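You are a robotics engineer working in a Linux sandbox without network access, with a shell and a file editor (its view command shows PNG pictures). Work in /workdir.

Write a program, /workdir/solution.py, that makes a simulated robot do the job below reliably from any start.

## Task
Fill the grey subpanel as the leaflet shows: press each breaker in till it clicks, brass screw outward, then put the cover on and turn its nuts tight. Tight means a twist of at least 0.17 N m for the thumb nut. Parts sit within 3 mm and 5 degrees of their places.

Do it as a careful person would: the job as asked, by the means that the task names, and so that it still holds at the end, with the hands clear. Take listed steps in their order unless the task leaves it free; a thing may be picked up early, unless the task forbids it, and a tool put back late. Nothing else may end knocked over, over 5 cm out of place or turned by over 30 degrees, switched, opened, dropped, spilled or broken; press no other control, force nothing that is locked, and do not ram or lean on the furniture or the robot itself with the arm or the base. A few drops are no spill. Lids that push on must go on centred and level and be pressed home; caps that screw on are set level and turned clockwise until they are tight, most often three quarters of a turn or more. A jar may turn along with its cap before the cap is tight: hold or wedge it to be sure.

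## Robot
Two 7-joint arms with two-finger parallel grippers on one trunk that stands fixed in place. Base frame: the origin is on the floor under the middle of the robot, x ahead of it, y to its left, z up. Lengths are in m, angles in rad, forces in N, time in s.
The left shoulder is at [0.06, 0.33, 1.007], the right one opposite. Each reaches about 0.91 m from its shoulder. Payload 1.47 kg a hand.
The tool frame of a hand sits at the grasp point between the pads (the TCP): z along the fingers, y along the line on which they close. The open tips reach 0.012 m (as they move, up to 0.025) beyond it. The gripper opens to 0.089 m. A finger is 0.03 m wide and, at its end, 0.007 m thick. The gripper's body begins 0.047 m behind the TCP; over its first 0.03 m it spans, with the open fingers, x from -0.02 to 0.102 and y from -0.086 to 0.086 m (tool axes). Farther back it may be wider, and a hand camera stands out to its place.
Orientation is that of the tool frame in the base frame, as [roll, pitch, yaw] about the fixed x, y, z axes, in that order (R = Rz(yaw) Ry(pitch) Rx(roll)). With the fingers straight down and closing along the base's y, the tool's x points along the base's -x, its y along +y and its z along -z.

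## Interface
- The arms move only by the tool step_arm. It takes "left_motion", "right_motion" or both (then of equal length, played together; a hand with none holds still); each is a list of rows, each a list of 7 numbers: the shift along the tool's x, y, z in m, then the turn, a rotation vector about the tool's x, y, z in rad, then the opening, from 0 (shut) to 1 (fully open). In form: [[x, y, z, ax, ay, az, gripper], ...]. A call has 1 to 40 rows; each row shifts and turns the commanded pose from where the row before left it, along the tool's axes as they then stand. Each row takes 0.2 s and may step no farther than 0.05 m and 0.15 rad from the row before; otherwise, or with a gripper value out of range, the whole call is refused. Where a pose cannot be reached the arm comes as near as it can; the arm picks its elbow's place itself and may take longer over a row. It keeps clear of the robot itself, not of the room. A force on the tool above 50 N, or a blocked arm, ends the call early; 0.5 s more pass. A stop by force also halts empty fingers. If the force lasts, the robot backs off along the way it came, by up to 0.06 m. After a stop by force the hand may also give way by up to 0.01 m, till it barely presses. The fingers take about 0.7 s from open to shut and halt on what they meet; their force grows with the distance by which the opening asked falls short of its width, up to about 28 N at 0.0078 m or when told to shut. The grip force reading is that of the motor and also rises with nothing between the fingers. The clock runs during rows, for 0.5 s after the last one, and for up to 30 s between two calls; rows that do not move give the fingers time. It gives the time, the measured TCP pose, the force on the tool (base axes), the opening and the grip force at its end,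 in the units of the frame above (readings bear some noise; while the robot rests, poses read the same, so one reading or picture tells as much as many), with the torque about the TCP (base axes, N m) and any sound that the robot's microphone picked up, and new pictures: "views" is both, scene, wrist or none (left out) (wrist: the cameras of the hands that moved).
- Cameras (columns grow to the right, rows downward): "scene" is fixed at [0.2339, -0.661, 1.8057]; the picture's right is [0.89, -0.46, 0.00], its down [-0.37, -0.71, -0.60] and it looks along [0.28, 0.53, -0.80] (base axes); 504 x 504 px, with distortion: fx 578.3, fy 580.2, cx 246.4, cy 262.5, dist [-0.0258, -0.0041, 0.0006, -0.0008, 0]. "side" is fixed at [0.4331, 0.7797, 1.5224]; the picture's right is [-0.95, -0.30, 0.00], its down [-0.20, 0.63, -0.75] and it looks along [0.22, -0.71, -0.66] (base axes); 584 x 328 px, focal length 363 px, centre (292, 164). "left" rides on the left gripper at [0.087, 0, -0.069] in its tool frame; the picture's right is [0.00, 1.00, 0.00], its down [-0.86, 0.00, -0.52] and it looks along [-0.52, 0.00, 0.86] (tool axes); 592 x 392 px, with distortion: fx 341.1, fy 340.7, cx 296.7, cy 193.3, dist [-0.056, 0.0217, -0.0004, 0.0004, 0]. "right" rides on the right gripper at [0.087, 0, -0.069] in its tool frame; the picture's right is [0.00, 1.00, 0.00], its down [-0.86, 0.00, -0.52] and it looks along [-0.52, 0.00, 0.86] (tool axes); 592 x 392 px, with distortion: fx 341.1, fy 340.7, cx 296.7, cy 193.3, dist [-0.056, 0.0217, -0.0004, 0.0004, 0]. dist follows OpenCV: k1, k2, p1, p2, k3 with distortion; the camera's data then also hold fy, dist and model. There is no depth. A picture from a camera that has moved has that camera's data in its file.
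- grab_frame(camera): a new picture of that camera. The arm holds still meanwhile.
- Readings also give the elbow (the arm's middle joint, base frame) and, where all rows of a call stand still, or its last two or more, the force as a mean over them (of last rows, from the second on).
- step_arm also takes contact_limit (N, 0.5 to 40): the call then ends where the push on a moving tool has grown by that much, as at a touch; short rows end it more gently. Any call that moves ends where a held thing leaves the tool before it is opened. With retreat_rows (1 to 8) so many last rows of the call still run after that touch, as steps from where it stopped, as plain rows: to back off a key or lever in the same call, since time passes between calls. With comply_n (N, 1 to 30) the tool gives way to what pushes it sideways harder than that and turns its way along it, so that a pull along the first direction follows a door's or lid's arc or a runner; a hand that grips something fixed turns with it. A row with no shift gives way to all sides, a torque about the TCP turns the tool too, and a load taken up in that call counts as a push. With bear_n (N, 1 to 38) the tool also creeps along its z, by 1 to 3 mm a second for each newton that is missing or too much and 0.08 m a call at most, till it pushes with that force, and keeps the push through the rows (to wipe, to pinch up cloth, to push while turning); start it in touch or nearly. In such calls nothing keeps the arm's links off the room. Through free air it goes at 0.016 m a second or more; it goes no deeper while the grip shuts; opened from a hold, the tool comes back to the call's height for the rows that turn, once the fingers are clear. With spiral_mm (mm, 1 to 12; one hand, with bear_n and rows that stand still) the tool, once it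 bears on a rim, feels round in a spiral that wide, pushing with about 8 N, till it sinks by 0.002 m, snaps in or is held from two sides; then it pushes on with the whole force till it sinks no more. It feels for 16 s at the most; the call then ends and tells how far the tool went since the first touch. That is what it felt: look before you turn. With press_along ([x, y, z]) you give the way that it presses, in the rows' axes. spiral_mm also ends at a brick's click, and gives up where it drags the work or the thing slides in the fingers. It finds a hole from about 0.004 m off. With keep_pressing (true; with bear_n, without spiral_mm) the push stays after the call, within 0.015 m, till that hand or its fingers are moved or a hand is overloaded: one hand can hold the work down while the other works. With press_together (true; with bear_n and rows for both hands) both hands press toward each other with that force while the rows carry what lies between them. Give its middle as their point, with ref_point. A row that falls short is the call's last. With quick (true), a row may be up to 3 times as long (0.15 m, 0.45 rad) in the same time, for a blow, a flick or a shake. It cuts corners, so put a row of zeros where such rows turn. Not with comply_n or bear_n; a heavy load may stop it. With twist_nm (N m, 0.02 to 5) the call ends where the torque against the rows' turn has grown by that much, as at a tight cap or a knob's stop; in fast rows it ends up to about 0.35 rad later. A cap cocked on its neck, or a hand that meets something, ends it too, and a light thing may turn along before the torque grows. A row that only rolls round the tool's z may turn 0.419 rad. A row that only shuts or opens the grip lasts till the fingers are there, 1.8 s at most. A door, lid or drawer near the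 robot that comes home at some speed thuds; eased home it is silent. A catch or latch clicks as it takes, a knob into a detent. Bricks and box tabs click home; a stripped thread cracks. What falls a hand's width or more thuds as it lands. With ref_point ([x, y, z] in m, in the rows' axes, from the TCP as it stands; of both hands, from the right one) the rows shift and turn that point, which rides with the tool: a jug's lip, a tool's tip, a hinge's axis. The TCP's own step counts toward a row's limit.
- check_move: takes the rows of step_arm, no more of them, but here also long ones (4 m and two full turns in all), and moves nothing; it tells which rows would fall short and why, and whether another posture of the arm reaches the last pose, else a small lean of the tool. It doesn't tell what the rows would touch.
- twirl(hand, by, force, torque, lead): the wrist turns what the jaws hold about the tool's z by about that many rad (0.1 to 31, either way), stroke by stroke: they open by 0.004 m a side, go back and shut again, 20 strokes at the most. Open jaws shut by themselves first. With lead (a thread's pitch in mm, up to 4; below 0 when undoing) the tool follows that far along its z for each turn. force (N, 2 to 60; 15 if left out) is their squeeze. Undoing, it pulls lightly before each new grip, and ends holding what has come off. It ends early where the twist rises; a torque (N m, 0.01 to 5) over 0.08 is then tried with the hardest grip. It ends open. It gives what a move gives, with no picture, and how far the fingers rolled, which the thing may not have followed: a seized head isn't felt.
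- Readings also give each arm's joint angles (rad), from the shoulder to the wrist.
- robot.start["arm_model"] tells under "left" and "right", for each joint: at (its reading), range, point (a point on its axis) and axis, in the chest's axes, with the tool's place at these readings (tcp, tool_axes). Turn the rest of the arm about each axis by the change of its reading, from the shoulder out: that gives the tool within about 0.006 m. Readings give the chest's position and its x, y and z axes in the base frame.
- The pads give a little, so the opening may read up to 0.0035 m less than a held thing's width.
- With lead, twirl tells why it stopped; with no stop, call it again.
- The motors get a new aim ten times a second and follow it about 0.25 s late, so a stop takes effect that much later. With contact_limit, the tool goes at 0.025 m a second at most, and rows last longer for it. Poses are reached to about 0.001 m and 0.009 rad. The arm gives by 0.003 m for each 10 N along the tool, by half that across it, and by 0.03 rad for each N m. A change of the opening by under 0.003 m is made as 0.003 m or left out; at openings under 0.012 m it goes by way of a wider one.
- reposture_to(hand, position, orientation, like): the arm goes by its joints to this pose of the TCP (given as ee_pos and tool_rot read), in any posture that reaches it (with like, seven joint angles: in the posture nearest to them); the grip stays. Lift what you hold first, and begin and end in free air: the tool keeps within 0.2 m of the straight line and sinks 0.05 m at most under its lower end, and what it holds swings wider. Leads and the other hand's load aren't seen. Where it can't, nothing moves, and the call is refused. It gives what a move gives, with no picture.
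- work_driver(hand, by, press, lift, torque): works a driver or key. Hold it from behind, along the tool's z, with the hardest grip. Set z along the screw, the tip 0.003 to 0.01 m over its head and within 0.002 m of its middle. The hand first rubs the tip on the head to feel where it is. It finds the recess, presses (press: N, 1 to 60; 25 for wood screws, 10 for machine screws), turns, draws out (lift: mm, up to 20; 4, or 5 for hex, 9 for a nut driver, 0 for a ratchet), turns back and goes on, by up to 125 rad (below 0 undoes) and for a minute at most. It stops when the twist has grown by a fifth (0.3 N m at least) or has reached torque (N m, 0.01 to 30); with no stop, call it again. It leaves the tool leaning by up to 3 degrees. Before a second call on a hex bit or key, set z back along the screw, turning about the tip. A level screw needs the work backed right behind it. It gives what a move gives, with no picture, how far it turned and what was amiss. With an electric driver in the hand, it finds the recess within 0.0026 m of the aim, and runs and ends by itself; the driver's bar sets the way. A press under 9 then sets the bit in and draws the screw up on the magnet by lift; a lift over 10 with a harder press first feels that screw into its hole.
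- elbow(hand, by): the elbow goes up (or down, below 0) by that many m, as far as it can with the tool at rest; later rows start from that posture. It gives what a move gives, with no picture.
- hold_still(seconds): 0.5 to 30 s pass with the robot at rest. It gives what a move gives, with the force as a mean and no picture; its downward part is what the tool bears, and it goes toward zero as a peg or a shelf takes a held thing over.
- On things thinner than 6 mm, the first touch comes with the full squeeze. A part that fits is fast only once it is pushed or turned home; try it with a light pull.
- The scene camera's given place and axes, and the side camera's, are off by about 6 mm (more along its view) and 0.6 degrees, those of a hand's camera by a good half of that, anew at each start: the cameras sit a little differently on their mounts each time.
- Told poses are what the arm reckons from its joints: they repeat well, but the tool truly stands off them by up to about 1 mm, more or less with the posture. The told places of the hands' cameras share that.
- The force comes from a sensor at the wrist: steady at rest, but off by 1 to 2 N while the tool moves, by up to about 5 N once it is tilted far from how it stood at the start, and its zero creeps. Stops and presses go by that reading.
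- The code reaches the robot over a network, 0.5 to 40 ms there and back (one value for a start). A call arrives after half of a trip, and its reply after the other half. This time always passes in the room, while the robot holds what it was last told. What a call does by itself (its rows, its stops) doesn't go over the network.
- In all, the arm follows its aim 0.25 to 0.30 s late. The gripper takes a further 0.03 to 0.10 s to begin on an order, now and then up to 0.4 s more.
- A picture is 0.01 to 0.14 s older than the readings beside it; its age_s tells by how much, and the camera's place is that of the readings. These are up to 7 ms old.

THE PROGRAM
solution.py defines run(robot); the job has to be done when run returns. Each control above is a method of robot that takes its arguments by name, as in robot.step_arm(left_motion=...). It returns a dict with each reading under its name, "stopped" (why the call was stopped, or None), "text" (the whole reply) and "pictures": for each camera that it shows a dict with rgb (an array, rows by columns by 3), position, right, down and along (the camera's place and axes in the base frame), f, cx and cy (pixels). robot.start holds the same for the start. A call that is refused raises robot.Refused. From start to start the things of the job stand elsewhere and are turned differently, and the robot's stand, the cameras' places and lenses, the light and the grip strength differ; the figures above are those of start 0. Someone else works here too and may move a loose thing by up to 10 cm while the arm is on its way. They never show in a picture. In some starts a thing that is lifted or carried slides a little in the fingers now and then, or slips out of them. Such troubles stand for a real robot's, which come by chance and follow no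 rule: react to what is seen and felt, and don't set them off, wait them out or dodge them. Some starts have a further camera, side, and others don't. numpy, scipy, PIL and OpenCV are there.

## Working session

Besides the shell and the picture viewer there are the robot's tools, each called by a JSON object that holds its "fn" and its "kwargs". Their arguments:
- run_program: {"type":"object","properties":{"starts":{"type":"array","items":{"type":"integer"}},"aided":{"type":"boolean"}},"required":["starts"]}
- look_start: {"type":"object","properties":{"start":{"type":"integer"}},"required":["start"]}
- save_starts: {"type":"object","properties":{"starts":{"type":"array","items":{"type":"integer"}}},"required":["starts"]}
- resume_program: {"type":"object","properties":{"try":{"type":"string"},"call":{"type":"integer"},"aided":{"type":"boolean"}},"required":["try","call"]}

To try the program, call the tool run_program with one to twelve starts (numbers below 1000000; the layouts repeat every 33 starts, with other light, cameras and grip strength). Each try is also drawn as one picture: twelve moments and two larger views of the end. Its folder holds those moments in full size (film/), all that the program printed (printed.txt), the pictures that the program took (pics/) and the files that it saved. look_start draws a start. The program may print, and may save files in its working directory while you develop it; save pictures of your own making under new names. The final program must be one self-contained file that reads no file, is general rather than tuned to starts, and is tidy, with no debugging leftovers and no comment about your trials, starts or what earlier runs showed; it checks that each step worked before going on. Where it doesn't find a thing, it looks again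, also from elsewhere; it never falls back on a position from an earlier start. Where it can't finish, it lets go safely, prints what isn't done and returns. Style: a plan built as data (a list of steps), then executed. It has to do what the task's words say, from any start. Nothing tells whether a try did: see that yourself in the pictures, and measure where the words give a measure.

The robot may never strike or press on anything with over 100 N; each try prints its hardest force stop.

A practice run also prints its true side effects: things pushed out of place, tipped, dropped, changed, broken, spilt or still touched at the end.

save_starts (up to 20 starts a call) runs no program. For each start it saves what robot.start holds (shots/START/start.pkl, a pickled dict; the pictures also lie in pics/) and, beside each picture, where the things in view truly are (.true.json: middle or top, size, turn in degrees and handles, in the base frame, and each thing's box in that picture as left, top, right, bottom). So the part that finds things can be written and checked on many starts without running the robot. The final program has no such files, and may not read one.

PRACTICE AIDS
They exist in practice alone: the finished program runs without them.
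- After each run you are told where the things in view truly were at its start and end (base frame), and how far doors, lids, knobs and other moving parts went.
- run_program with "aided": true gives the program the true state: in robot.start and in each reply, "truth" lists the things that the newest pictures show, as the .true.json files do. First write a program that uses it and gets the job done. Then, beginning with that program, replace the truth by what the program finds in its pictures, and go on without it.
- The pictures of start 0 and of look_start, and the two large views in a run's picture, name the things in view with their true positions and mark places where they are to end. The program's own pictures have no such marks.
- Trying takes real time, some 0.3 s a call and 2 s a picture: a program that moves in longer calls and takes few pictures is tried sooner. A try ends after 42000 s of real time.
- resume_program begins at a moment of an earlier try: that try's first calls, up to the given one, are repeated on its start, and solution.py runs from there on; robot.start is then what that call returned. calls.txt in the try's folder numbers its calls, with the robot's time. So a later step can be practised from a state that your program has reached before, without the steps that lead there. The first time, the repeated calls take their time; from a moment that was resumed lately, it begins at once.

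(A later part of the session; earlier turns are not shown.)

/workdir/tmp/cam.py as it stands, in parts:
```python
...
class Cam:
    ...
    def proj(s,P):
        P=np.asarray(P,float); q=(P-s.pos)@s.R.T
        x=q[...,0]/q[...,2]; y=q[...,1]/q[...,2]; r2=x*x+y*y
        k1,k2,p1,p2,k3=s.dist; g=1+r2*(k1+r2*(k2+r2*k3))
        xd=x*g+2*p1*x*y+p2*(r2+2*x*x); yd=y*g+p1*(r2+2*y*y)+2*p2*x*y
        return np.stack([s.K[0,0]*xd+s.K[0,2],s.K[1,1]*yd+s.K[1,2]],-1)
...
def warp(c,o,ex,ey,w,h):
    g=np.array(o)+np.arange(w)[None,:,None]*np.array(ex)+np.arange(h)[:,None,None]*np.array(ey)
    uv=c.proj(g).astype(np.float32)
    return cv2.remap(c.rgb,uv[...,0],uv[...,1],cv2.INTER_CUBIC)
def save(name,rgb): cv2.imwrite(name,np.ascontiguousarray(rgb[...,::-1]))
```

{"fn": "run_program", "kwargs": {"starts": [0]}}

```text
start 0: the program ran to its end; ended at 108 s after 70 calls; force stops 0; side effects: none; picture: runs/005_start0/film.png
truly, at the start (base frame, m): main breaker middle [0.583, 0.282, 0.776], turned -87.0 degrees; red breaker middle [0.689, -0.301, 0.775], turned -90.0 degrees; red breaker middle [0.822, -0.309, 0.775], turned -81.0 degrees; blue breaker middle [0.76, -0.204, 0.775], turned -92.0 degrees; white breaker middle [0.734, -0.368, 0.775], turned -87.0 degrees; blue breaker middle [0.802, -0.257, 0.775], turned -83.0 degrees; blue breaker middle [0.563, -0.304, 0.775], turned -101.0 degrees; blue breaker middle [0.657, -0.46, 0.775], turned -99.0 degrees; red breaker middle [0.63, -0.189, 0.775], turned -94.0 degrees; double breaker middle [0.58, 0.187, 0.776], turned -127.0 degrees; white breaker middle [0.6, -0.366, 0.775], turned -95.0 degrees; red breaker middle [0.605, -0.249, 0.775], turned -92.0 degrees; double breaker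 middle [0.563, 0.383, 0.776], turned -97.0 degrees; panel cover middle [0.77, 0.302, 0.767], turned -90.0 degrees; thumb nut middle [0.538, 0.06, 0.747], turned -102.0 degrees; thumb nut middle [0.551, 0.018, 0.747], turned -91.0 degrees
truly, at the end (base frame, m): main breaker middle [0.583, 0.282, 0.776], turned -87.0 degrees; red breaker middle [0.689, -0.301, 0.775], turned -90.0 degrees; red breaker middle [0.822, -0.309, 0.775], turned -81.0 degrees; blue breaker middle [0.76, -0.204, 0.775], turned -92.0 degrees; white breaker middle [0.734, -0.368, 0.775], turned -87.0 degrees; blue breaker middle [0.802, -0.257, 0.775], turned -83.0 degrees; blue breaker middle [0.563, -0.304, 0.775], turned -101.0 degrees; blue breaker middle [0.657, -0.46, 0.775], turned -99.0 degrees; red breaker middle [0.63, -0.189, 0.775], turned -94.0 degrees; double breaker middle [0.58, 0.187, 0.776], turned -127.0 degrees; white breaker middle [0.6, -0.366, 0.775], turned -95.0 degrees; red breaker middle [0.605, -0.249, 0.775], turned -92.0 degrees; double breaker middle [0.563, 0.383, 0.776], turned -97.0 degrees; panel cover middle [0.77, 0.302, 0.767], turned -90.0 degrees; thumb nut middle [0.538, 0.06, 0.747], turned -102.0 degrees; thumb nut middle [0.551, 0.018, 0.747], turned -91.0 degrees
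02 0.     0.8636] err [-0.9583 -0.7    -0.2911] [-0.0645  0.023  -0.351 ] F [-0.3, -0.6, 0.1] w 0.0888 0.0 None q [0.993, 0.6, -0.543, 1.854, -0.963, 0.161, 1.541]
go left [0.662  0.022  0.8795] err [ 0.1319 -0.4681 -0.221 ] [ 0.1261 -0.0086  0.4742] F [0.0, -0.3, -0.3] w 0.0888 0.1 None q [0.787, 0.761, -0.279, 1.297, -0.279, 1.038, 1.517]
go left [0.676  0.0629 0.8994] err [ 0.0464  0.0518 -0.8141] [ 0.0152  0.0241 -0.3958] F [0.6, 0.5, 0.6] w 0.0888 0.1 None q [-0.182, 0.712, 0.656, 1.491, -0.031, 0.841, -1.082]
go left [0.5529 0.0412 0.8625] err [ 0.46   -0.8449  0.6711] [-0.3264 -0.0717  0.3483] F [-0.2, 0.1, 0.5] w 0.0888 0.0 None q [0.382, 0.319, 0.176, 2.03, -0.274, 0.565, 0.59]
go left [0.7427 0.1083 0.8594] err [ 0.0751 -1.1359  0.1126] [ 0.1871  0.1487 -0.2385] F [-0.2, -0.4, 0.3] w 0.0888 0.1 None q [0.353, 0.653, -0.086, 1.744, -0.51, 0.065, 0.623]
go left [0.5611 0.28   0.8817] err [ 0.6113  0.5    -0.063 ] [ 0.0857 -0.2254  0.0314] F [-0.1, 0.2, 0.3] w 0.0888 0.0 None q [-0.066, 0.049, 0.166, 2.386, -0.124, 0.36, 0.208]
go left [0.5828 0.2876 0.8831] err [-0.3517  0.4398 -0.2935] [-0.1679  0.0858  0.0174] F [-0.1, 0.3, 0.3] w 0.0888 0.0 None q [0.045, 0.258, 0.07, 1.974, -0.127, 0.894, 1.412]
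go left [0.5828 0.2724 0.8831] err [ 0.5483 -0.4398  0.9065] [-0.1013 -0.0122  0.0971] F [0.3, 0.2, 0.2] w 0.0888 0.1 None q [-0.314, 0.274, 0.424, 1.984, -0.042, 0.867, -1.101]
go left [0.567  0.2909 0.882 ] err [-0.8772 -1.3274 -0.4   ] [ 0.3122 -0.0366  0.317 ] F [0.5, -0.2, 0.1] w 0.0888 0.1 None q [-1.112, 1.059, 1.58, 1.936, -1.091, 1.407, -3.051]
go left [0.7324 0.3    0.9262] err [-158.5138   -7.3     -43.7356] [-35.6494  13.0143 129.3812] F [0.1, -0.3, 0.1] w 0.0888 0.2 None q [-0.981, 1.627, 1.922, 1.881, -1.545, 1.941, -3.061]
go left [0.6761 0.3    0.8782] err [-102.1915   -7.2       4.2513] [-62.5004  24.6765 120.698 ] F [0.4, 0.2, 0.1] w 0.0888 0.1 None q [-0.981, 1.627, 1.922, 1.881, -1.545, 1.941, -3.061]
go left [0.7184 0.291  0.9107] err [-144.5197    1.7624  -28.2274] [-18.3783  -7.365   52.7918] F [0.5, -0.1, 0.1] w 0.0888 0.1 None q [-0.981, 1.627, 1.922, 1.881, -1.545, 1.941, -3.061]
go left [0.7184 0.309  0.9107] err [ 0.1803  0.0376 -0.1274] [-0.0942 -0.1037  0.0464] F [0.1, -0.7, 0.3] w 0.0888 0.1 None q [-0.742, 1.593, 1.958, 1.206, -1.45, 1.71, -0.895]
go left [0.7413 0.3    0.9013] err [ 0.3392 -0.1     0.5575] [ 0.2544  0.1026 -0.1613] F [-0.1, 0.1, 0.2] w 0.0888 0.1 None q [-0.737, 1.504, 1.812, 1.391, -1.71, 1.614, 0.637]
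```

```bash
cd /workdir; cut -c1-250 runs/005_start0/printed.txt | head -24 | sed 's/w 0.0888//'; cd tmp; cat > sheet.py <<'E'
import sys,glob,os
from cam import *
def sheet(ims,cols,name,scale=1):
    ims=[cv2.resize(np.ascontiguousarray(i),None,fx=scale,fy=scale,interpolation=cv2.INTER_CUBIC if scale>1 else cv2.INTER_AREA) for i in ims]
    while len(ims)%cols: ims.append(ims[0]*0)
    save(name,np.vstack([np.hstack(ims[r:r+cols]) for r in range(0,len(ims),cols)]))
def lab(im,t):
    im=np.ascontiguousarray(im).copy(); cv2.putText(im,t,(5,22),0,0.8,(255,255,0),2); return im
E
python3 - <<'E'
from sheet import *
fs=sorted(glob.glob('/workdir/runs/005_start0/*.pkl'))
sheet([lab(pickle.load(open(f,'rb'))['rgb'],os.path.basename(f)[:3]) for f in fs],5,'a.png',0.62)
E
```

```text
go left [0.45 0.35 1.05] err [-0.4  0.5  0.7] [-0.0912  0.0574 -0.0912] F [0.2, -1.1, 0.2]  0.0 None q [0.967, -0.483, -0.82, 2.094, -0.351, 1.403, -2.876]
rep left 3.526769211670235e-16 [-0.0452 -0.1347  0.      2.1744  0.0155  0.8405 -0.0536] [0.021, -0.138, -0.065, 2.176, 0.005, 0.841, -0.045] 5.6 clock: 5.6 | left_ee_pos: [0.5496, 0.3498, 1.0] | left_tool_rot: [3.14, -0.262, 0.0] | left_wrist_force:
rep right 5.158957555352694e-16 [-0.0448 -0.1342  0.      2.1736  0.0158  0.8408 -0.0541] [-0.012, -0.134, -0.031, 2.171, 0.009, 0.845, -0.052] 9.1 clock: 9.1 | left_ee_pos: [0.5497, 0.3499, 1.0003] | left_tool_rot: [3.14, -0.262, 0.0] | left_wrist_f
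go right [ 0.6774 -0.02    0.9162] err [ 2.4399 -1.      1.0714] [-0.1768 -0.1108 -0.6219] F [0.8, -0.1, 2.3]  0.1 None q [0.447, 0.522, 0.075, 1.649, -0.578, 0.562, 0.942]
go right [ 0.6823 -0.0389  0.8962] err [-0.4099  0.7736 -1.4146] [ 0.3517 -0.2565  0.1869] F [1.0, -0.6, 1.1]  0.1 None q [0.035, 0.552, 0.429, 1.784, -0.393, 0.323, 0.159]
go right [ 0.6502 -0.      0.8636] err [ 0.1417 -0.4     0.6089] [0.0639 0.3095 0.3508] F [1.1, 0.3, 2.6]  0.1 None q [0.972, 0.593, -0.522, 1.852, -0.962, 0.169, 1.529]
go right [ 0.662  -0.022   0.8795] err [-0.4681  0.3681  0.679 ] [-0.0496 -0.1665  0.0615] F [0.0, 0.9, 0.9]  0.1 None q [0.784, 0.75, -0.272, 1.309, -0.286, 1.028, 1.517]
go right [ 0.676  -0.0629  0.8994] err [-0.0536 -0.2518  0.3859] [-0.1734  0.1151 -0.2631] F [0.2, -0.3, 0.2]  0.1 None q [-0.182, 0.709, 0.656, 1.492, -0.037, 0.843, -1.066]
go right [ 0.6557 -0.0408  0.8821] err [ 0.0928  0.1569 -1.1334] [ 0.1387 -0.278   0.1079] F [0.2, 0.3, 0.6]  0.0 None q [0.36, 0.56, 0.134, 1.607, -0.216, 0.731, 0.433]
go right [ 0.6268 -0.0821  0.8782] err [-0.4549 -0.1814 -0.0487] [-0.1024  0.6292  0.1642] F [1.0, 0.0, 2.8]  0.0 None q [1.119, 0.618, -0.873, 2.276, -0.471, -0.618, 0.775]
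go right [ 0.7048 -0.05    0.8633] err [ 0.4237 -1.1     1.0093] [ 0.1655 -0.6959 -0.282 ] F [0.8, 0.6, 2.0]  0.0 None q [0.688, 0.63, -0.305, 1.73, -0.4, 0.264, 0.855]
go right [ 0.62   -0.1063  0.882 ] err [ 0.1    -0.2978  0.2514] [-0.0844  0.2025  0.1816] F [-0.3, 0.8, -0.1]  0.0 None q [0.778, 0.634, -0.463, 1.466, 0.115, 1.168, 1.908]
go right [ 0.5912 -0.25    0.8697] err [0.1992 0.9    0.0186] [-0.1868  0.0759  0.1996] F [0.3, 0.6, 1.2]  0.0 None q [0.45, 0.161, -0.295, 2.337, -0.115, 0.223, 0.272]
go right [ 0.6228 -0.2576  0.8831] err [-0.8517 -1.7398 -0.3935] [ 0.3611  0.2264 -0.4814] F [-0.1, 0.3, -0.1]  0.0 None q [0.522, 0.426, -0.426, 1.778, 0.113, 0.962, 1.299]
go right [ 0.6228 -0.2424  0.8831] err [0.7483 1.1398 0.5065] [-0.3041 -0.2901  0.155 ] F [0.2, 0.3, 0.0]  0.1 None q [0.11, 0.384, 0.026, 1.798, 0.079, 0.918, -1.138]
go right [ 0.657  -0.4878  0.87  ] err [ 0.7     0.6482 -1.1812] [ 0.1986 -0.0899 -0.0277] F [0.5, -0.2, -0.2]  0.1 None q [0.019, 0.689, -0.468, 1.412, 0.494, 1.206, 1.002]
go right [ 0.6426 -0.5507  0.8875] err [0.8637 2.5886 1.7358] [-0.1934 -0.0012  0.3797] F [0.6, 0.3, 0.0]  0.0 None q [-0.246, 0.763, -0.41, 1.236, 0.677, 1.435, 0.963]
go right [ 0.617 -0.36   0.882] err [-1.  -1.9 -0.5] [ 0.2058 -0.0005 -0.2865] F [0.1, 0.3, -0.3]  0.2 None q [0.176, 0.386, -0.265, 1.805, 0.126, 0.969, -0.136]
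go right [ 0.587  -0.3091  0.882 ] err [ 1.1228  0.1726 -0.6   ] [-0.1719  0.2937  0.0312] F [0.0, 0.5, -0.2]  0.0 None q [-0.066, 0.29, 0.115, 1.929, -0.044, 0.929, -2.374]
go right [ 0.6625 -0.32    0.9562] err [-0.5675 -1.      0.6575] [ 0.0198 -0.1116 -0.2171] F [0.8, -0.1, 1.8]  0.1 None q [0.182, 0.155, -0.168, 2.112, 0.033, 0.333, 0.0]
go right [ 0.55 -0.35  1.  ] err [ 0.   0.3 -0.5] [ 0.1983 -0.1839 -0.2329] F [0.3, 0.1, 0.6]  0.0 None q [0.148, -0.14, -0.187, 2.18, -0.017, 0.833, -0.023]
go left [0.6774 0.02   0.9162] err [-0.2601  1.6    -0.4286] [-0.0291  0.2322 -0.0174] F [0.0, -0.2, 0.3]  0.0 None q [0.417, 0.517, 0.108, 1.662, -0.593, 0.559, 0.942]
go left [0.6823 0.0389 0.8962] err [0.7901 0.0264 0.8854] [ 0.1818 -0.234   0.085 ] F [-0.2, 0.1, 0.1]  0.0 None q [0.028, 0.555, 0.438, 1.772, -0.421, 0.342, 0.182]
go left [0.6502 0.     0.8636] err [-0.9583 -0.7    -0.2911] [-0.0645  0.023  -0.351 ] F [-0.3, -0.6, 0.1]  0.0 None q [0.993, 0.6, -0.543, 1.854, -0.963, 0.161, 1.541]
```

View /workdir/tmp/a.png

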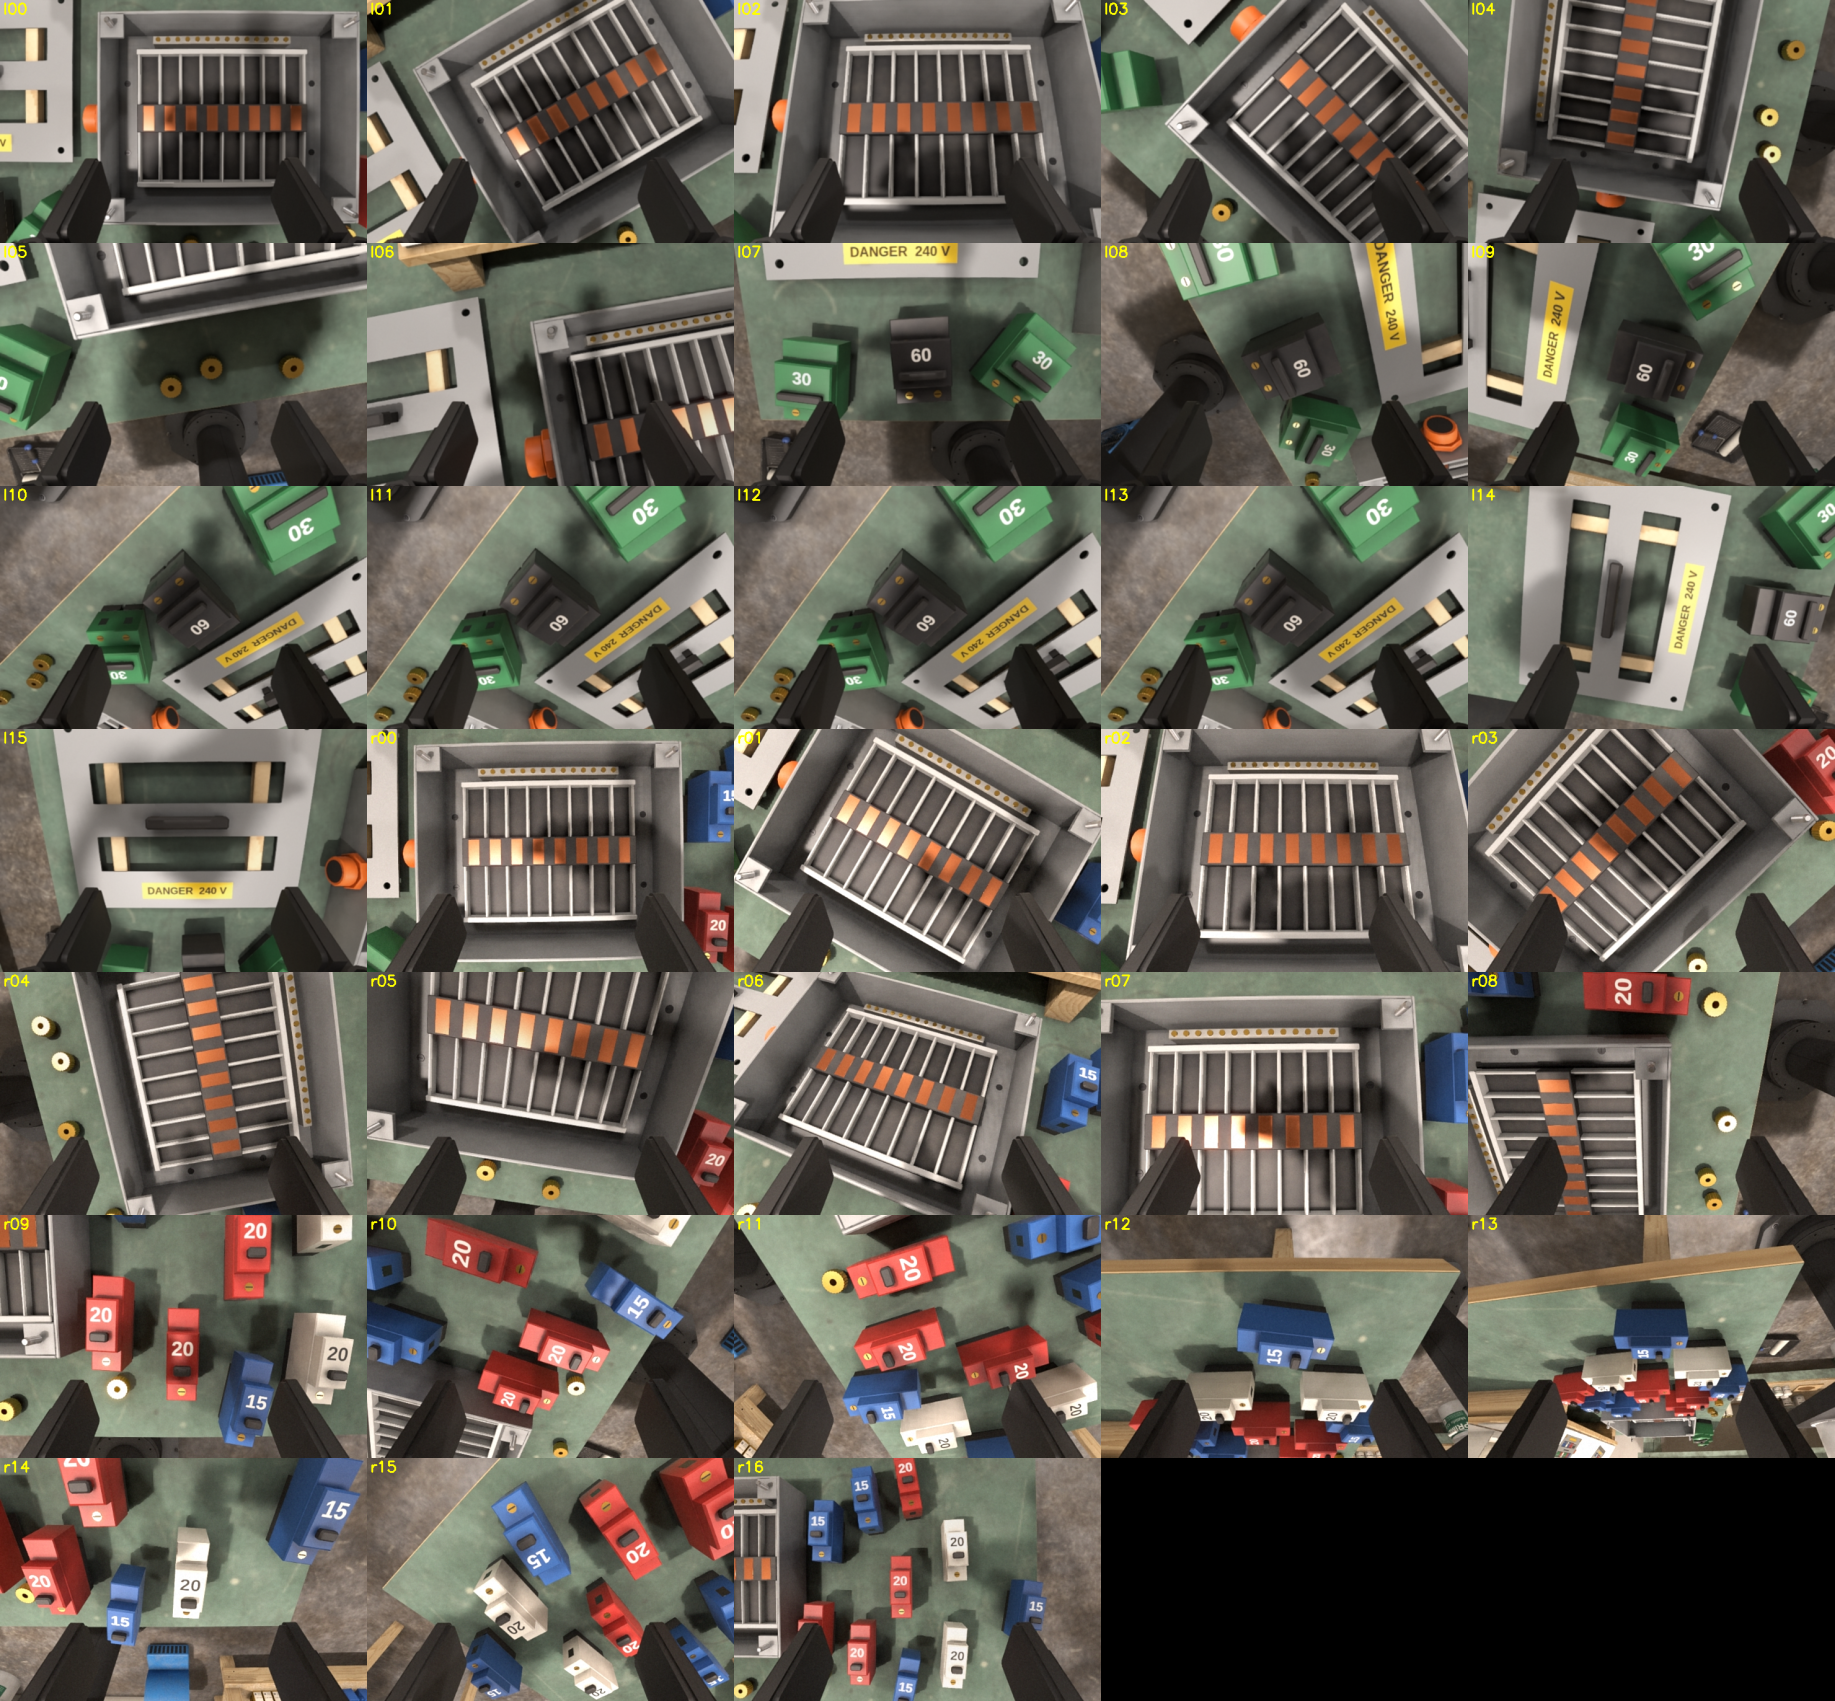

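```bash
cd /workdir/tmp; cat > ba.py <<'E'
from sheet import *
from scipy.optimize import least_squares
from scipy.spatial.transform import Rotation as Rot
np.set_printoptions(precision=4,suppress=True,linewidth=150)
d='/workdir/runs/005_start0/'
def load(n): return pickle.load(open(d+n+'.pkl','rb'))
def corr(p,x):
    c=Cam(p); c.pos=c.pos+c.R.T@x[:3]; c.R=Rot.from_rotvec(x[3:]).as_matrix().T@c.R; return c
if __name__=='__main__':
  out={}
  for h,names in (('r',['r%02d'%i for i in range(17)]),('l',['l%02d'%i for i in list(range(11))+[14,15]])):
    P=[load(n) for n in names]; C=[Cam(p) for p in P]
    sift=cv2.SIFT_create(contrastThreshold=0.015,enable_precise_upscale=True)
    F=[sift.detectAndCompute(cv2.cvtColor(p['rgb'],cv2.COLOR_RGB2GRAY),None) for p in P]
    M=[]
    for i in range(len(P)):
        for j in range(i):
            m=cv2.BFMatcher().knnMatch(F[i][1],F[j][1],k=2)
            m=[a for a,b in m if a.distance<0.8*b.distance]
            if len(m)<5: continue
            u=np.array([F[i][0][a.queryIdx].pt for a in m]); v=np.array([F[j][0][a.trainIdx].pt for a in m])
            M.append((i,j,u,v))
    def res(x,M,full=False):
        C=[corr(p,x) for p in P]; o=[]
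        for i,j,u,v in M:
            a=C[i].ray(u); b=C[j].ray(v); n=np.cross(a,b); s=np.linalg.norm(n,axis=1); t=C[j].pos-C[i].pos
            la=np.einsum('ij,ij->i',np.cross(t,b),n)/s**2
            e=n@t/s
            z=C[i].pos[2]+la*a[:,2]
            o.append((e,z,s) if full else e*1000)
        return o if full else np.concatenate(o)
    x=np.zeros(6)
    for thr in (0.008,0.003,0.0015):
        M2=[]
        for (i,j,u,v),(e,z,s) in zip(M,res(x,M,True)):
            k=(np.abs(e)<thr)&(z>0.73)&(z<0.83)&(s>0.1)
            if k.any(): M2.append((i,j,u[k],v[k]))
        r=least_squares(res,x,args=(M2,),loss='cauchy',f_scale=0.4,x_scale=[1e-3]*3+[3e-3]*3); x=r.x
        print(h,len(r.fun),np.median(np.abs(r.fun)),x[:3]*1000,np.degrees(x[3:]))
    out[h]=x
  pickle.dump(out,open('he0.pkl','wb'))
E
python3 ba.py; python3 - <<'E'
from ba import *
X=pickle.load(open('he0.pkl','rb'))
def grid(im,x0,y0,s):
    im=im.copy()
    for k in range(0,im.shape[1],int(0.01/s)):
        cv2.line(im,(k,0),(k,8),(255,255,0)); 
        if k%int(0.02/s)==0: cv2.putText(im,'%d'%round((y0-k*s)*1000),(k-8,20),0,0.35,(255,255,0))
    for k in range(0,im.shape[0],int(0.01/s)):
        cv2.line(im,(0,k),(8,k),(255,255,0)); 
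        if k%int(0.02/s)==0: cv2.putText(im,'%d'%round((x0-k*s)*1000),(10,k+4),0,0.35,(255,255,0))
    return im
s=1/3000
ims=[]
for z in (0.755,0.800):
    a=[warp(corr(load(n),X[n[0]]),(0.84,0.15,z),(0,-s,0),(-s,0,0),900,750).astype(float) for n in ('r00','l02','l00','r02')]
    ims.append(grid(np.mean(a,0).astype(np.uint8),0.84,0.15,s))
sheet(ims,2,'a.png')
E
```

```text
r 1556 0.36794851595260936 [ 0.8823 -0.6003  9.1749] [-0.1777 -0.0645  0.2675]
r 1416 0.3264842343672808 [ 0.8785 -0.6009  9.1792] [-0.1772 -0.0627  0.2697]
r 1298 0.294934595541949 [ 0.8685 -0.5955  9.1833] [-0.1738 -0.0591  0.2692]
l 1000 0.1968786844053326 [-2.7022  1.0812  3.6211] [-0.129  -0.3402  0.1374]
l 1116 0.19920933608555716 [-2.6863  0.9807  3.7407] [-0.1554 -0.3421  0.1288]
l 1076 0.19175912534158912 [-2.695   0.9948  3.7311] [-0.1517 -0.34    0.13  ]
```

View /workdir/tmp/a.png

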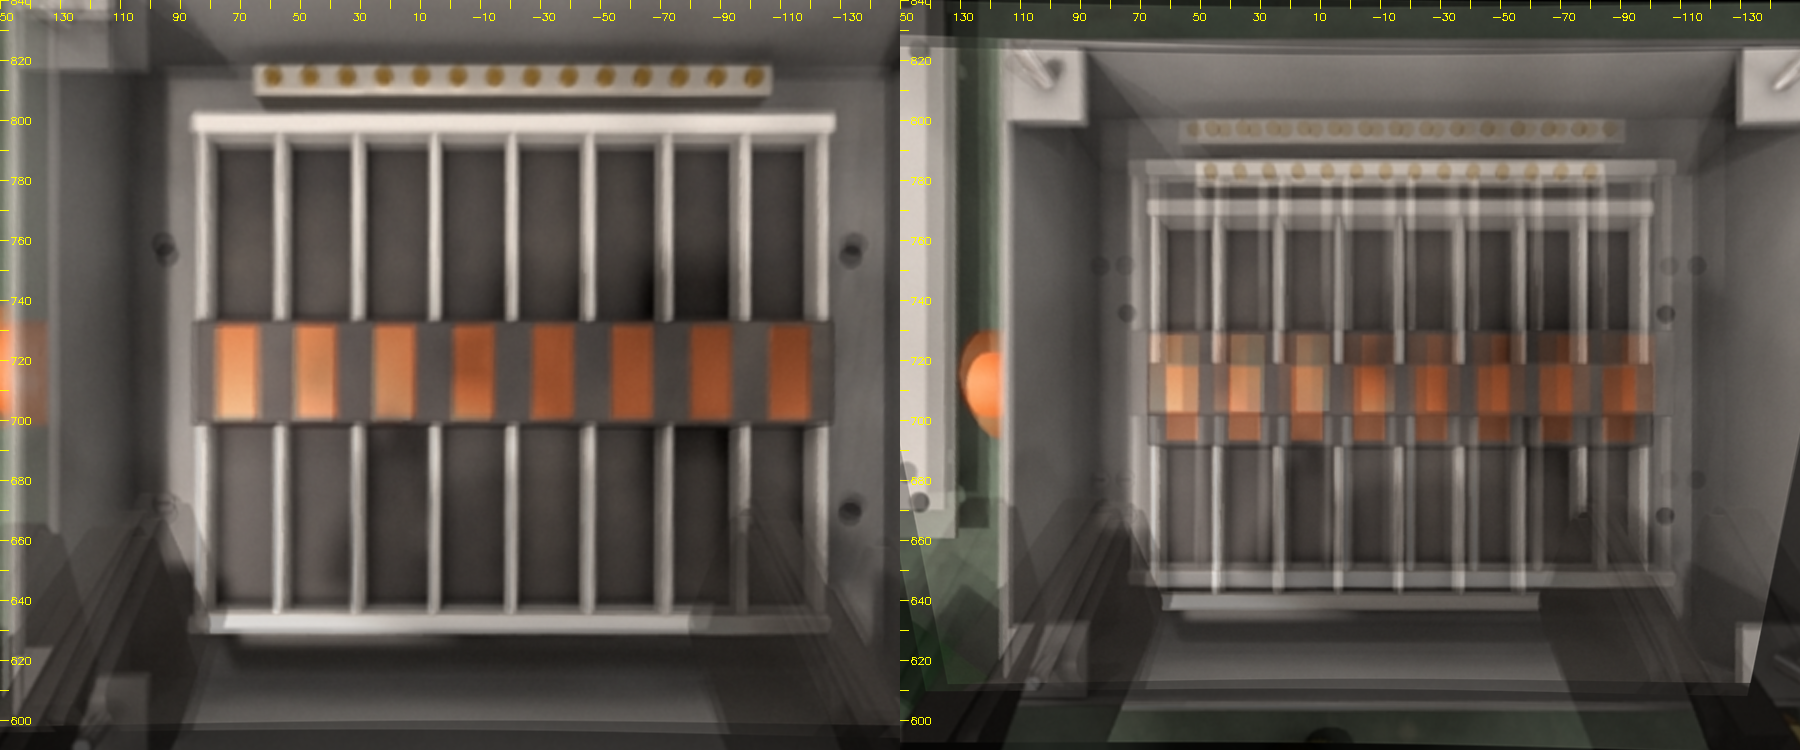

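```bash
cd /workdir/tmp; python3 - <<'E'
from ba import *
def crop(n,x,y,w,h,s): return cv2.resize(load(n)['rgb'][y:y+h,x:x+w],None,fx=s,fy=s,interpolation=cv2.INTER_LANCZOS4)
a=crop('l06',260,90,300,200,3); b=crop('r05',0,100,300,200,3)
c=crop('r12',190,110,225,150,4); e=crop('r11',130,20,300,200,3)
save('a.png',np.vstack([np.hstack([a,b]),np.hstack([c,e])]))
E
```

```text
(no output)
```

View /workdir/tmp/a.png

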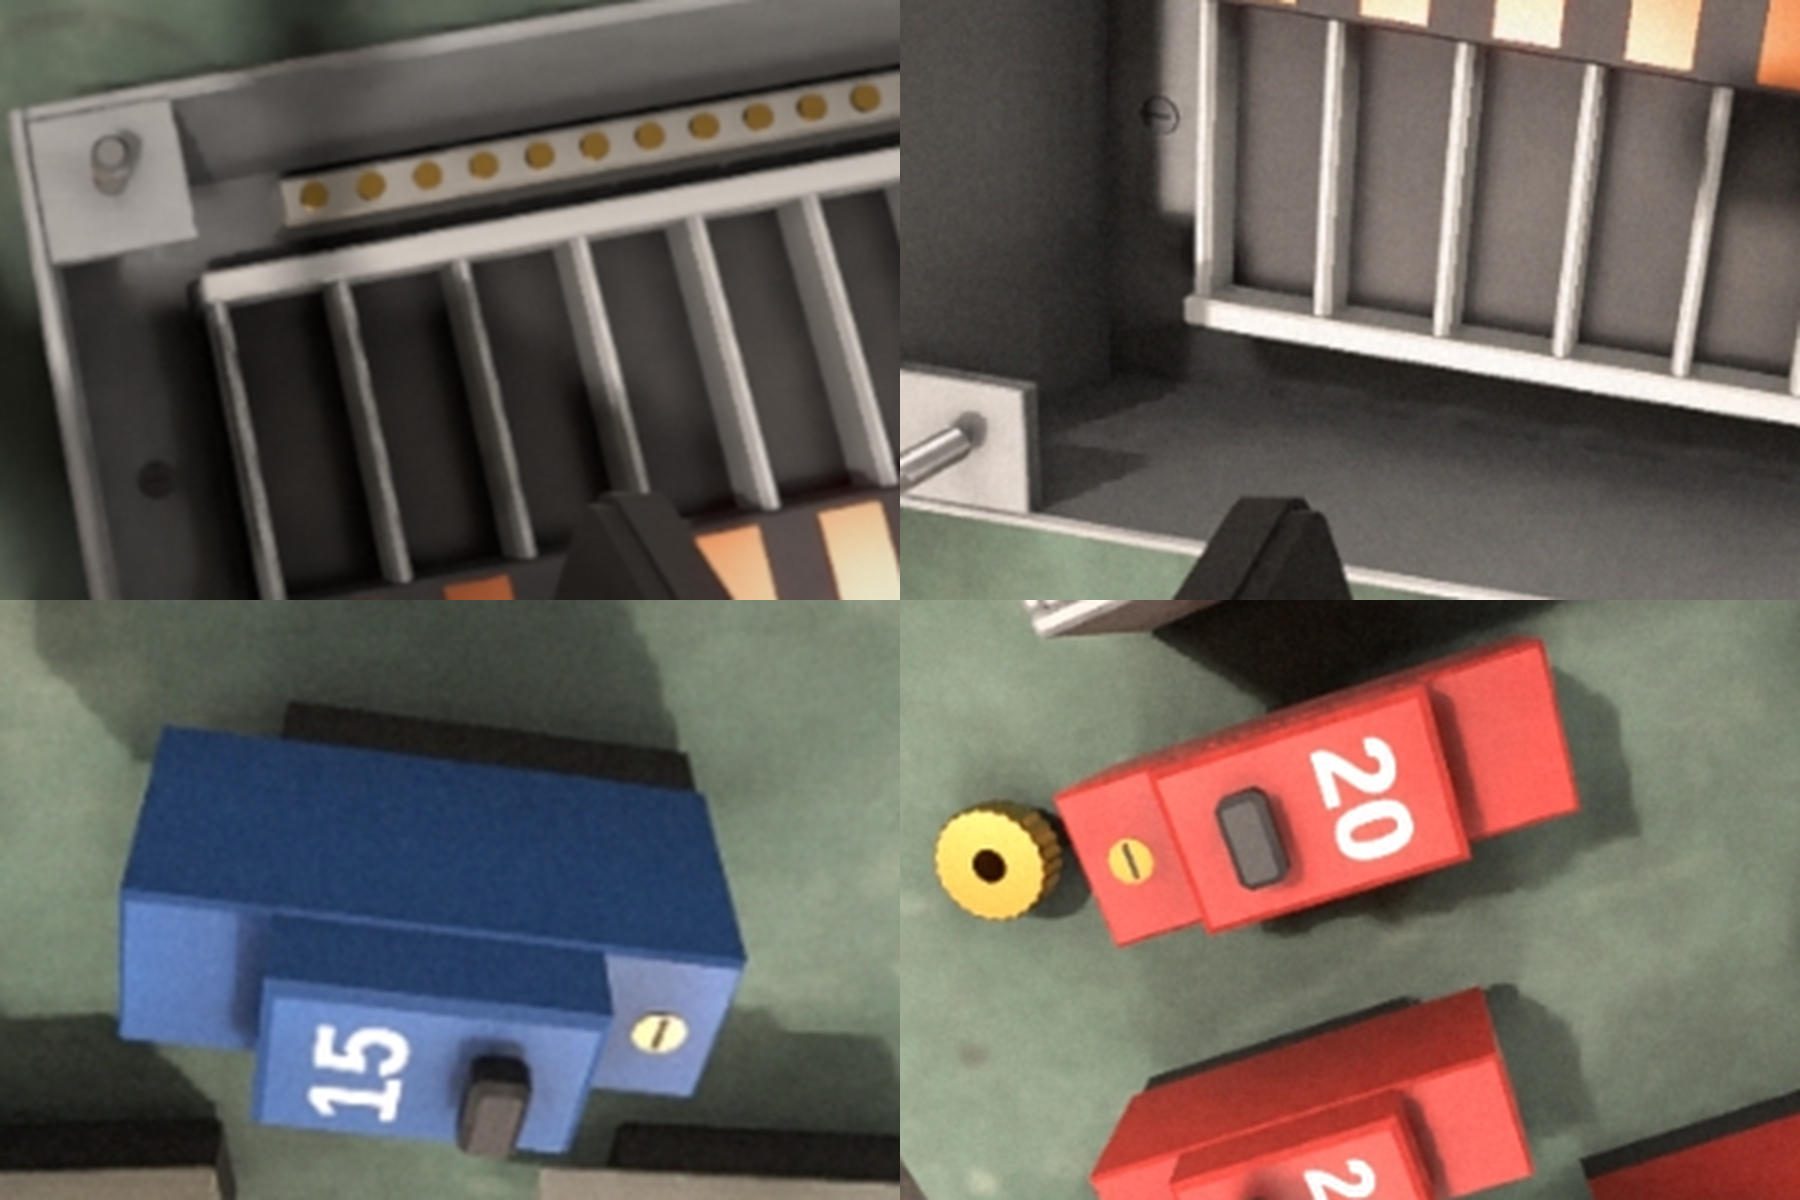

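```bash
cd /workdir/tmp; cat > efit.py <<'E'
from ba import *
from scipy.spatial import ConvexHull
import itertools
def boxpts(x0,x1,y0,y1,z0,z1,c=0,ct=None):
    # chamfer c on upright edges, ct on top edges
    ct=c if ct is None else ct
    if c==0 and ct==0: return np.array(list(itertools.product((x0,x1),(y0,y1),(z0,z1))),float)
    P=[]
    for (x,sx),(y,sy) in itertools.product(((x0,1),(x1,-1)),((y0,1),(y1,-1))):
        for z in (z0,z1-ct):
            P+=[(x+sx*c,y,z)]+([(x,y+sy*c,z)] if c else [])
        if ct: P.append((x+sx*ct,y+sy*ct,z1))
    return np.array(P,float)
def topo(P):
    h=ConvexHull(P); E=[]
    for i,(sm,nb) in enumerate(zip(h.simplices,h.neighbors)):
        for k in range(3):
            j=nb[k]
            if j>i and h.equations[i,:3]@h.equations[j,:3]<0.995: E.append((sm[(k+1)%3],sm[(k+2)%3],h.equations[i,:3],h.equations[j,:3]))
    return E,np.unique(h.equations.round(7),axis=0)
def hidden(P,eye,eqs,eps=0.0001):
    out=np.zeros(len(P),bool); D=eye-P
    for eq in eqs:
        a=P@eq[:,:3].T+eq[:,3]+eps; b=D@eq[:,:3].T
        t=-a/np.where(np.abs(b)<1e-12,1e-12,b)
        t0=np.where(b<0,t,0).max(1).clip(0); t1=np.where(b>=0,t,1).min(1).clip(None,1)
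        out|=t0<t1
    return out
def samples(solids,step=0.002,margin=0.001):
    """index pairs into the stacked vertices, t"""
    I=[];J=[];T=[];N=[];eqs=[];o=0
    for P in solids:
        E,eq=topo(P); eqs.append(eq)
        for a,b,n1,n2 in E:
            L=np.linalg.norm(P[a]-P[b])
            if L<0.004: continue
            t=np.linspace(margin/L,1-margin/L,max(2,int(L/step)))
            I+=[a+o]*len(t);J+=[b+o]*len(t);T+=list(t); N+=[(n1,n2)]*len(t)
        o+=len(P)
    return np.array(I),np.array(J),np.array(T)[:,None],np.array(N),eqs
def fingers(uv):
    u=np.abs(uv[:,0]-296); v=uv[:,1]
    return (v>240)&(u>100)&(u<200+(v-240)*0.7)
def search(c,P,T,reach):
    if not hasattr(c,'f'): c.f=cv2.GaussianBlur(c.rgb.astype(np.float32),(0,0),0.6)
    uv=c.proj(P); t=c.proj(P+T*1e-4)-uv; t/=np.linalg.norm(t,axis=1)[:,None]+1e-12; n=t[:,::-1]*[1,-1]
    s=np.arange(-reach-1,reach+1.01,0.5)
    prof=0
    for k in(-1.5,0,1.5):
        g=(uv[:,None]+t[:,None]*k+n[:,None]*s[None,:,None]).astype(np.float32)
        prof=prof+cv2.remap(c.f,g[...,0],g[...,1],cv2.INTER_CUBIC,borderMode=cv2.BORDER_REPLICATE)/3
    G=np.linalg.norm(prof[:,2:]-prof[:,:-2],axis=2); s=s[1:-1]
    pk=(G[:,1:-1]>=G[:,2:])&(G[:,1:-1]>G[:,:-2])
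    k=(np.sqrt(G[:,1:-1])*pk*np.exp(-(s[1:-1]/reach)**2)).argmax(1)+1; r=np.arange(len(P))
    a,b,e=G[r,k-1],G[r,k],G[r,k+1]
    off=s[k]+0.25*(a-e)/np.minimum(a-2*b+e,-1e-6)
    ok=pk[r,k-1]&(b>4)&(uv[:,0]>4)&(uv[:,0]<587)&(uv[:,1]>4)&(uv[:,1]<387)&~fingers(uv)
    return n,(n*uv).sum(1)+off,ok,b
def Rz(a): return Rot.from_euler('z',a).as_matrix()
def draw(c,P,s=3):
    im=cv2.resize(c.rgb,None,fx=s,fy=s,interpolation=cv2.INTER_CUBIC)
    for u in c.proj(P): 
        if np.abs(u).max()<2000: cv2.circle(im,tuple(((u+.5)*s-.5).round().astype(int)),1,(0,255,0),-1)
    return im
def pfit(build,par,obs,reaches=(4,3,2,1.5,1.5),fixed=(),prior=None,step=0.002):
    """obs: list of (cam getter(par), pose getter(par))"""
    par=dict(par); keys=[k for k in par if k not in fixed]; p0=dict(par)
    for reach in reaches:
        S=build(par); I,J,T,N,eqs=samples(S,step); V=np.vstack(S); P=V[I]*(1-T)+V[J]*T; D=V[J]-V[I]; D/=np.linalg.norm(D,axis=1)[:,None]
        M=[]
        for cg,pg in obs:
            c=cg(par); R,t=pg(par); eye=R.T@(c.pos-t)
            k=np.flatnonzero(~hidden(P+[0,0,0],eye,eqs)&(P[:,2]>0.0005)&((P@R.T+t-c.pos)@c.R[2]>0.04))
            n,dd,ok,b=search(c,P[k]@R.T+t,D[k]@R.T,reach)
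            M.append((k[ok],n[ok],dd[ok],np.minimum(b[ok]/20,1)))
        def res(x):
            q=dict(par); q.update(zip(keys,x)); V=np.vstack(build(q)); P=V[I]*(1-T)+V[J]*T; o=[]
            for (cg,pg),(k,n,dd,w) in zip(obs,M):
                R,t=pg(q); o.append(w*((cg(q).proj(P[k]@R.T+t)*n).sum(1)-dd))
            o.append([(q[k]-p0[k])*(prior or {}).get(k,0.05) for k in keys])
            return np.concatenate(o)
        r=least_squares(res,[par[k] for k in keys],loss='cauchy',f_scale=max(0.3,reach/4),diff_step=None,max_nfev=8)
        par.update(zip(keys,r.x)); print(reach,len(r.fun),np.median(np.abs(r.fun)).round(3))
    return par,[(cg(par),P[m[0]]@pg(par)[0].T+pg(par)[1]) for (cg,pg),m in zip(obs,M)]
E
cat > fitpanel.py <<'E'
from efit import *
import copy
def build(p):
    S=[]; pt=p['pitch']
    for k in range(8):
        y=(k-3.5)*pt; S.append(boxpts(-p['tl'],p['tl'],y-p['tw'],y+p['tw'],p['bz']-1,p['bz']+0.2))
    S.append(boxpts(-p['bx'],p['bx'],-p['by'],p['by'],-5,p['bz']))
    for sg in(-1,1):
        for k in range(9):
            y=(k-4)*pt
            S.append(np.array([(sg*x,y+dy,z) for x in(p['bx']-2,p['r0']+1.5) for dy,z in((-p['rw'],-5),(p['rw'],-5),(-p['rw'],p['rz']),(p['rw'],p['rz']),(0,p['rt']))]))
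        S.append(np.array([(sg*x,y,z) for y in(-p['ry'],p['ry']) for x,z in((p['r0'],-5),(p['r1'],-5),(p['r0'],p['raz']),(p['r1'],p['rat']),(p['r2'],p['rat']))]))
        S.append(boxpts(*sorted((sg*p['wx'],sg*(p['wx']-p['wt']))),-p['wy'],p['wy'],-5,p['wz']))
        S.append(boxpts(-p['wx']+0.3,p['wx']-0.3,*sorted((sg*p['wy'],sg*(p['wy']-p['wt']))),-5,p['wz']))
        for s2 in(-1,1):
            S.append(boxpts(*sorted((sg*p['gx'],sg*(p['wx']-1))),*sorted((s2*p['gy'],s2*(p['wy']-1))),p['gz']-p['gt'],p['gz']))
    S.append(boxpts(-p['wx']+1,p['wx']-1,-p['wy']+1,p['wy']-1,-5,p['fz']))
    return [s/1000 for s in S]
par=dict(pitch=25.7,tl=16,tw=7,bz=16,bx=17,by=107,r0=79,r1=86,r2=82,ry=107,rw=2,rz=13,rt=15,raz=13,rat=15,wx=110,wy=135,wt=2,wz=60,gx=84,gy=108,gz=59,gt=3,fz=4,X=716,Y=-20.5,A=0)
X=pickle.load(open('he0.pkl','rb'))
names=['r%02d'%i for i in range(9)]+['l%02d'%i for i in range(7)]
obs=[]
for h in 'rl':
    for i in range(6): par[h+str(i)]=X[h][i]*(1000 if i<3 else 200)
for n in names:
    c0=Cam(load(n)); c0.f=cv2.GaussianBlur(c0.rgb.astype(np.float32),(0,0),0.6)
    def cg(p,c0=c0,h=n[0]):
        c=copy.copy(c0); x=np.array([p[h+str(i)] for i in range(6)])
        c.pos=c.pos+c.R.T@x[:3]/1000; c.R=Rot.from_rotvec(x[3:]/200).as_matrix().T@c.R; return c
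    obs.append((cg,lambda p:(Rz(p['A']/100),np.array([p['X'],p['Y'],740])/1000)))
if __name__=='__main__':
    par,vis=pfit(build,par,obs,step=0.006)
    print({k:round(float(v),2) for k,v in par.items()}); pickle.dump(par,open('panelpar.pkl','wb'))
    save('a.png',np.vstack([draw(*vis[2]),draw(*vis[15])[:700]]))
E
time python3 fitpanel.py
```

```text
4 4844 0.629
3 4870 0.417
2 4821 0.36
1.5 4744 0.309
1.5 4705 0.29
{'pitch': 25.38, 'tl': 15.02, 'tw': 6.4, 'bz': 22.51, 'bx': 16.58, 'by': 102.88, 'r0': 0.91, 'r1': -1.54, 'r2': 10.01, 'ry': 106.54, 'rw': 3.3, 'rz': 15.9, 'rt': 15.0, 'raz': 12.34, 'rat': 12.05, 'wx': 109.91, 'wy': 134.95, 'wt': 2.99, 'wz': 62.48, 'gx': 83.06, 'gy': 108.15, 'gz': 59.26, 'gt': -0.0, 'fz': 4.0, 'X': 714.77, 'Y': -20.32, 'A': -0.16, 'r3': -1.23, 'r4': -0.21, 'r5': 0.92, 'l0': -2.9, 'l1': 1.14, 'l2': 3.35, 'l3': -1.2, 'l4': -1.38, 'l5': 0.72}
real	0m3.795s
user	0m6.020s
sys	0m0.084s
```

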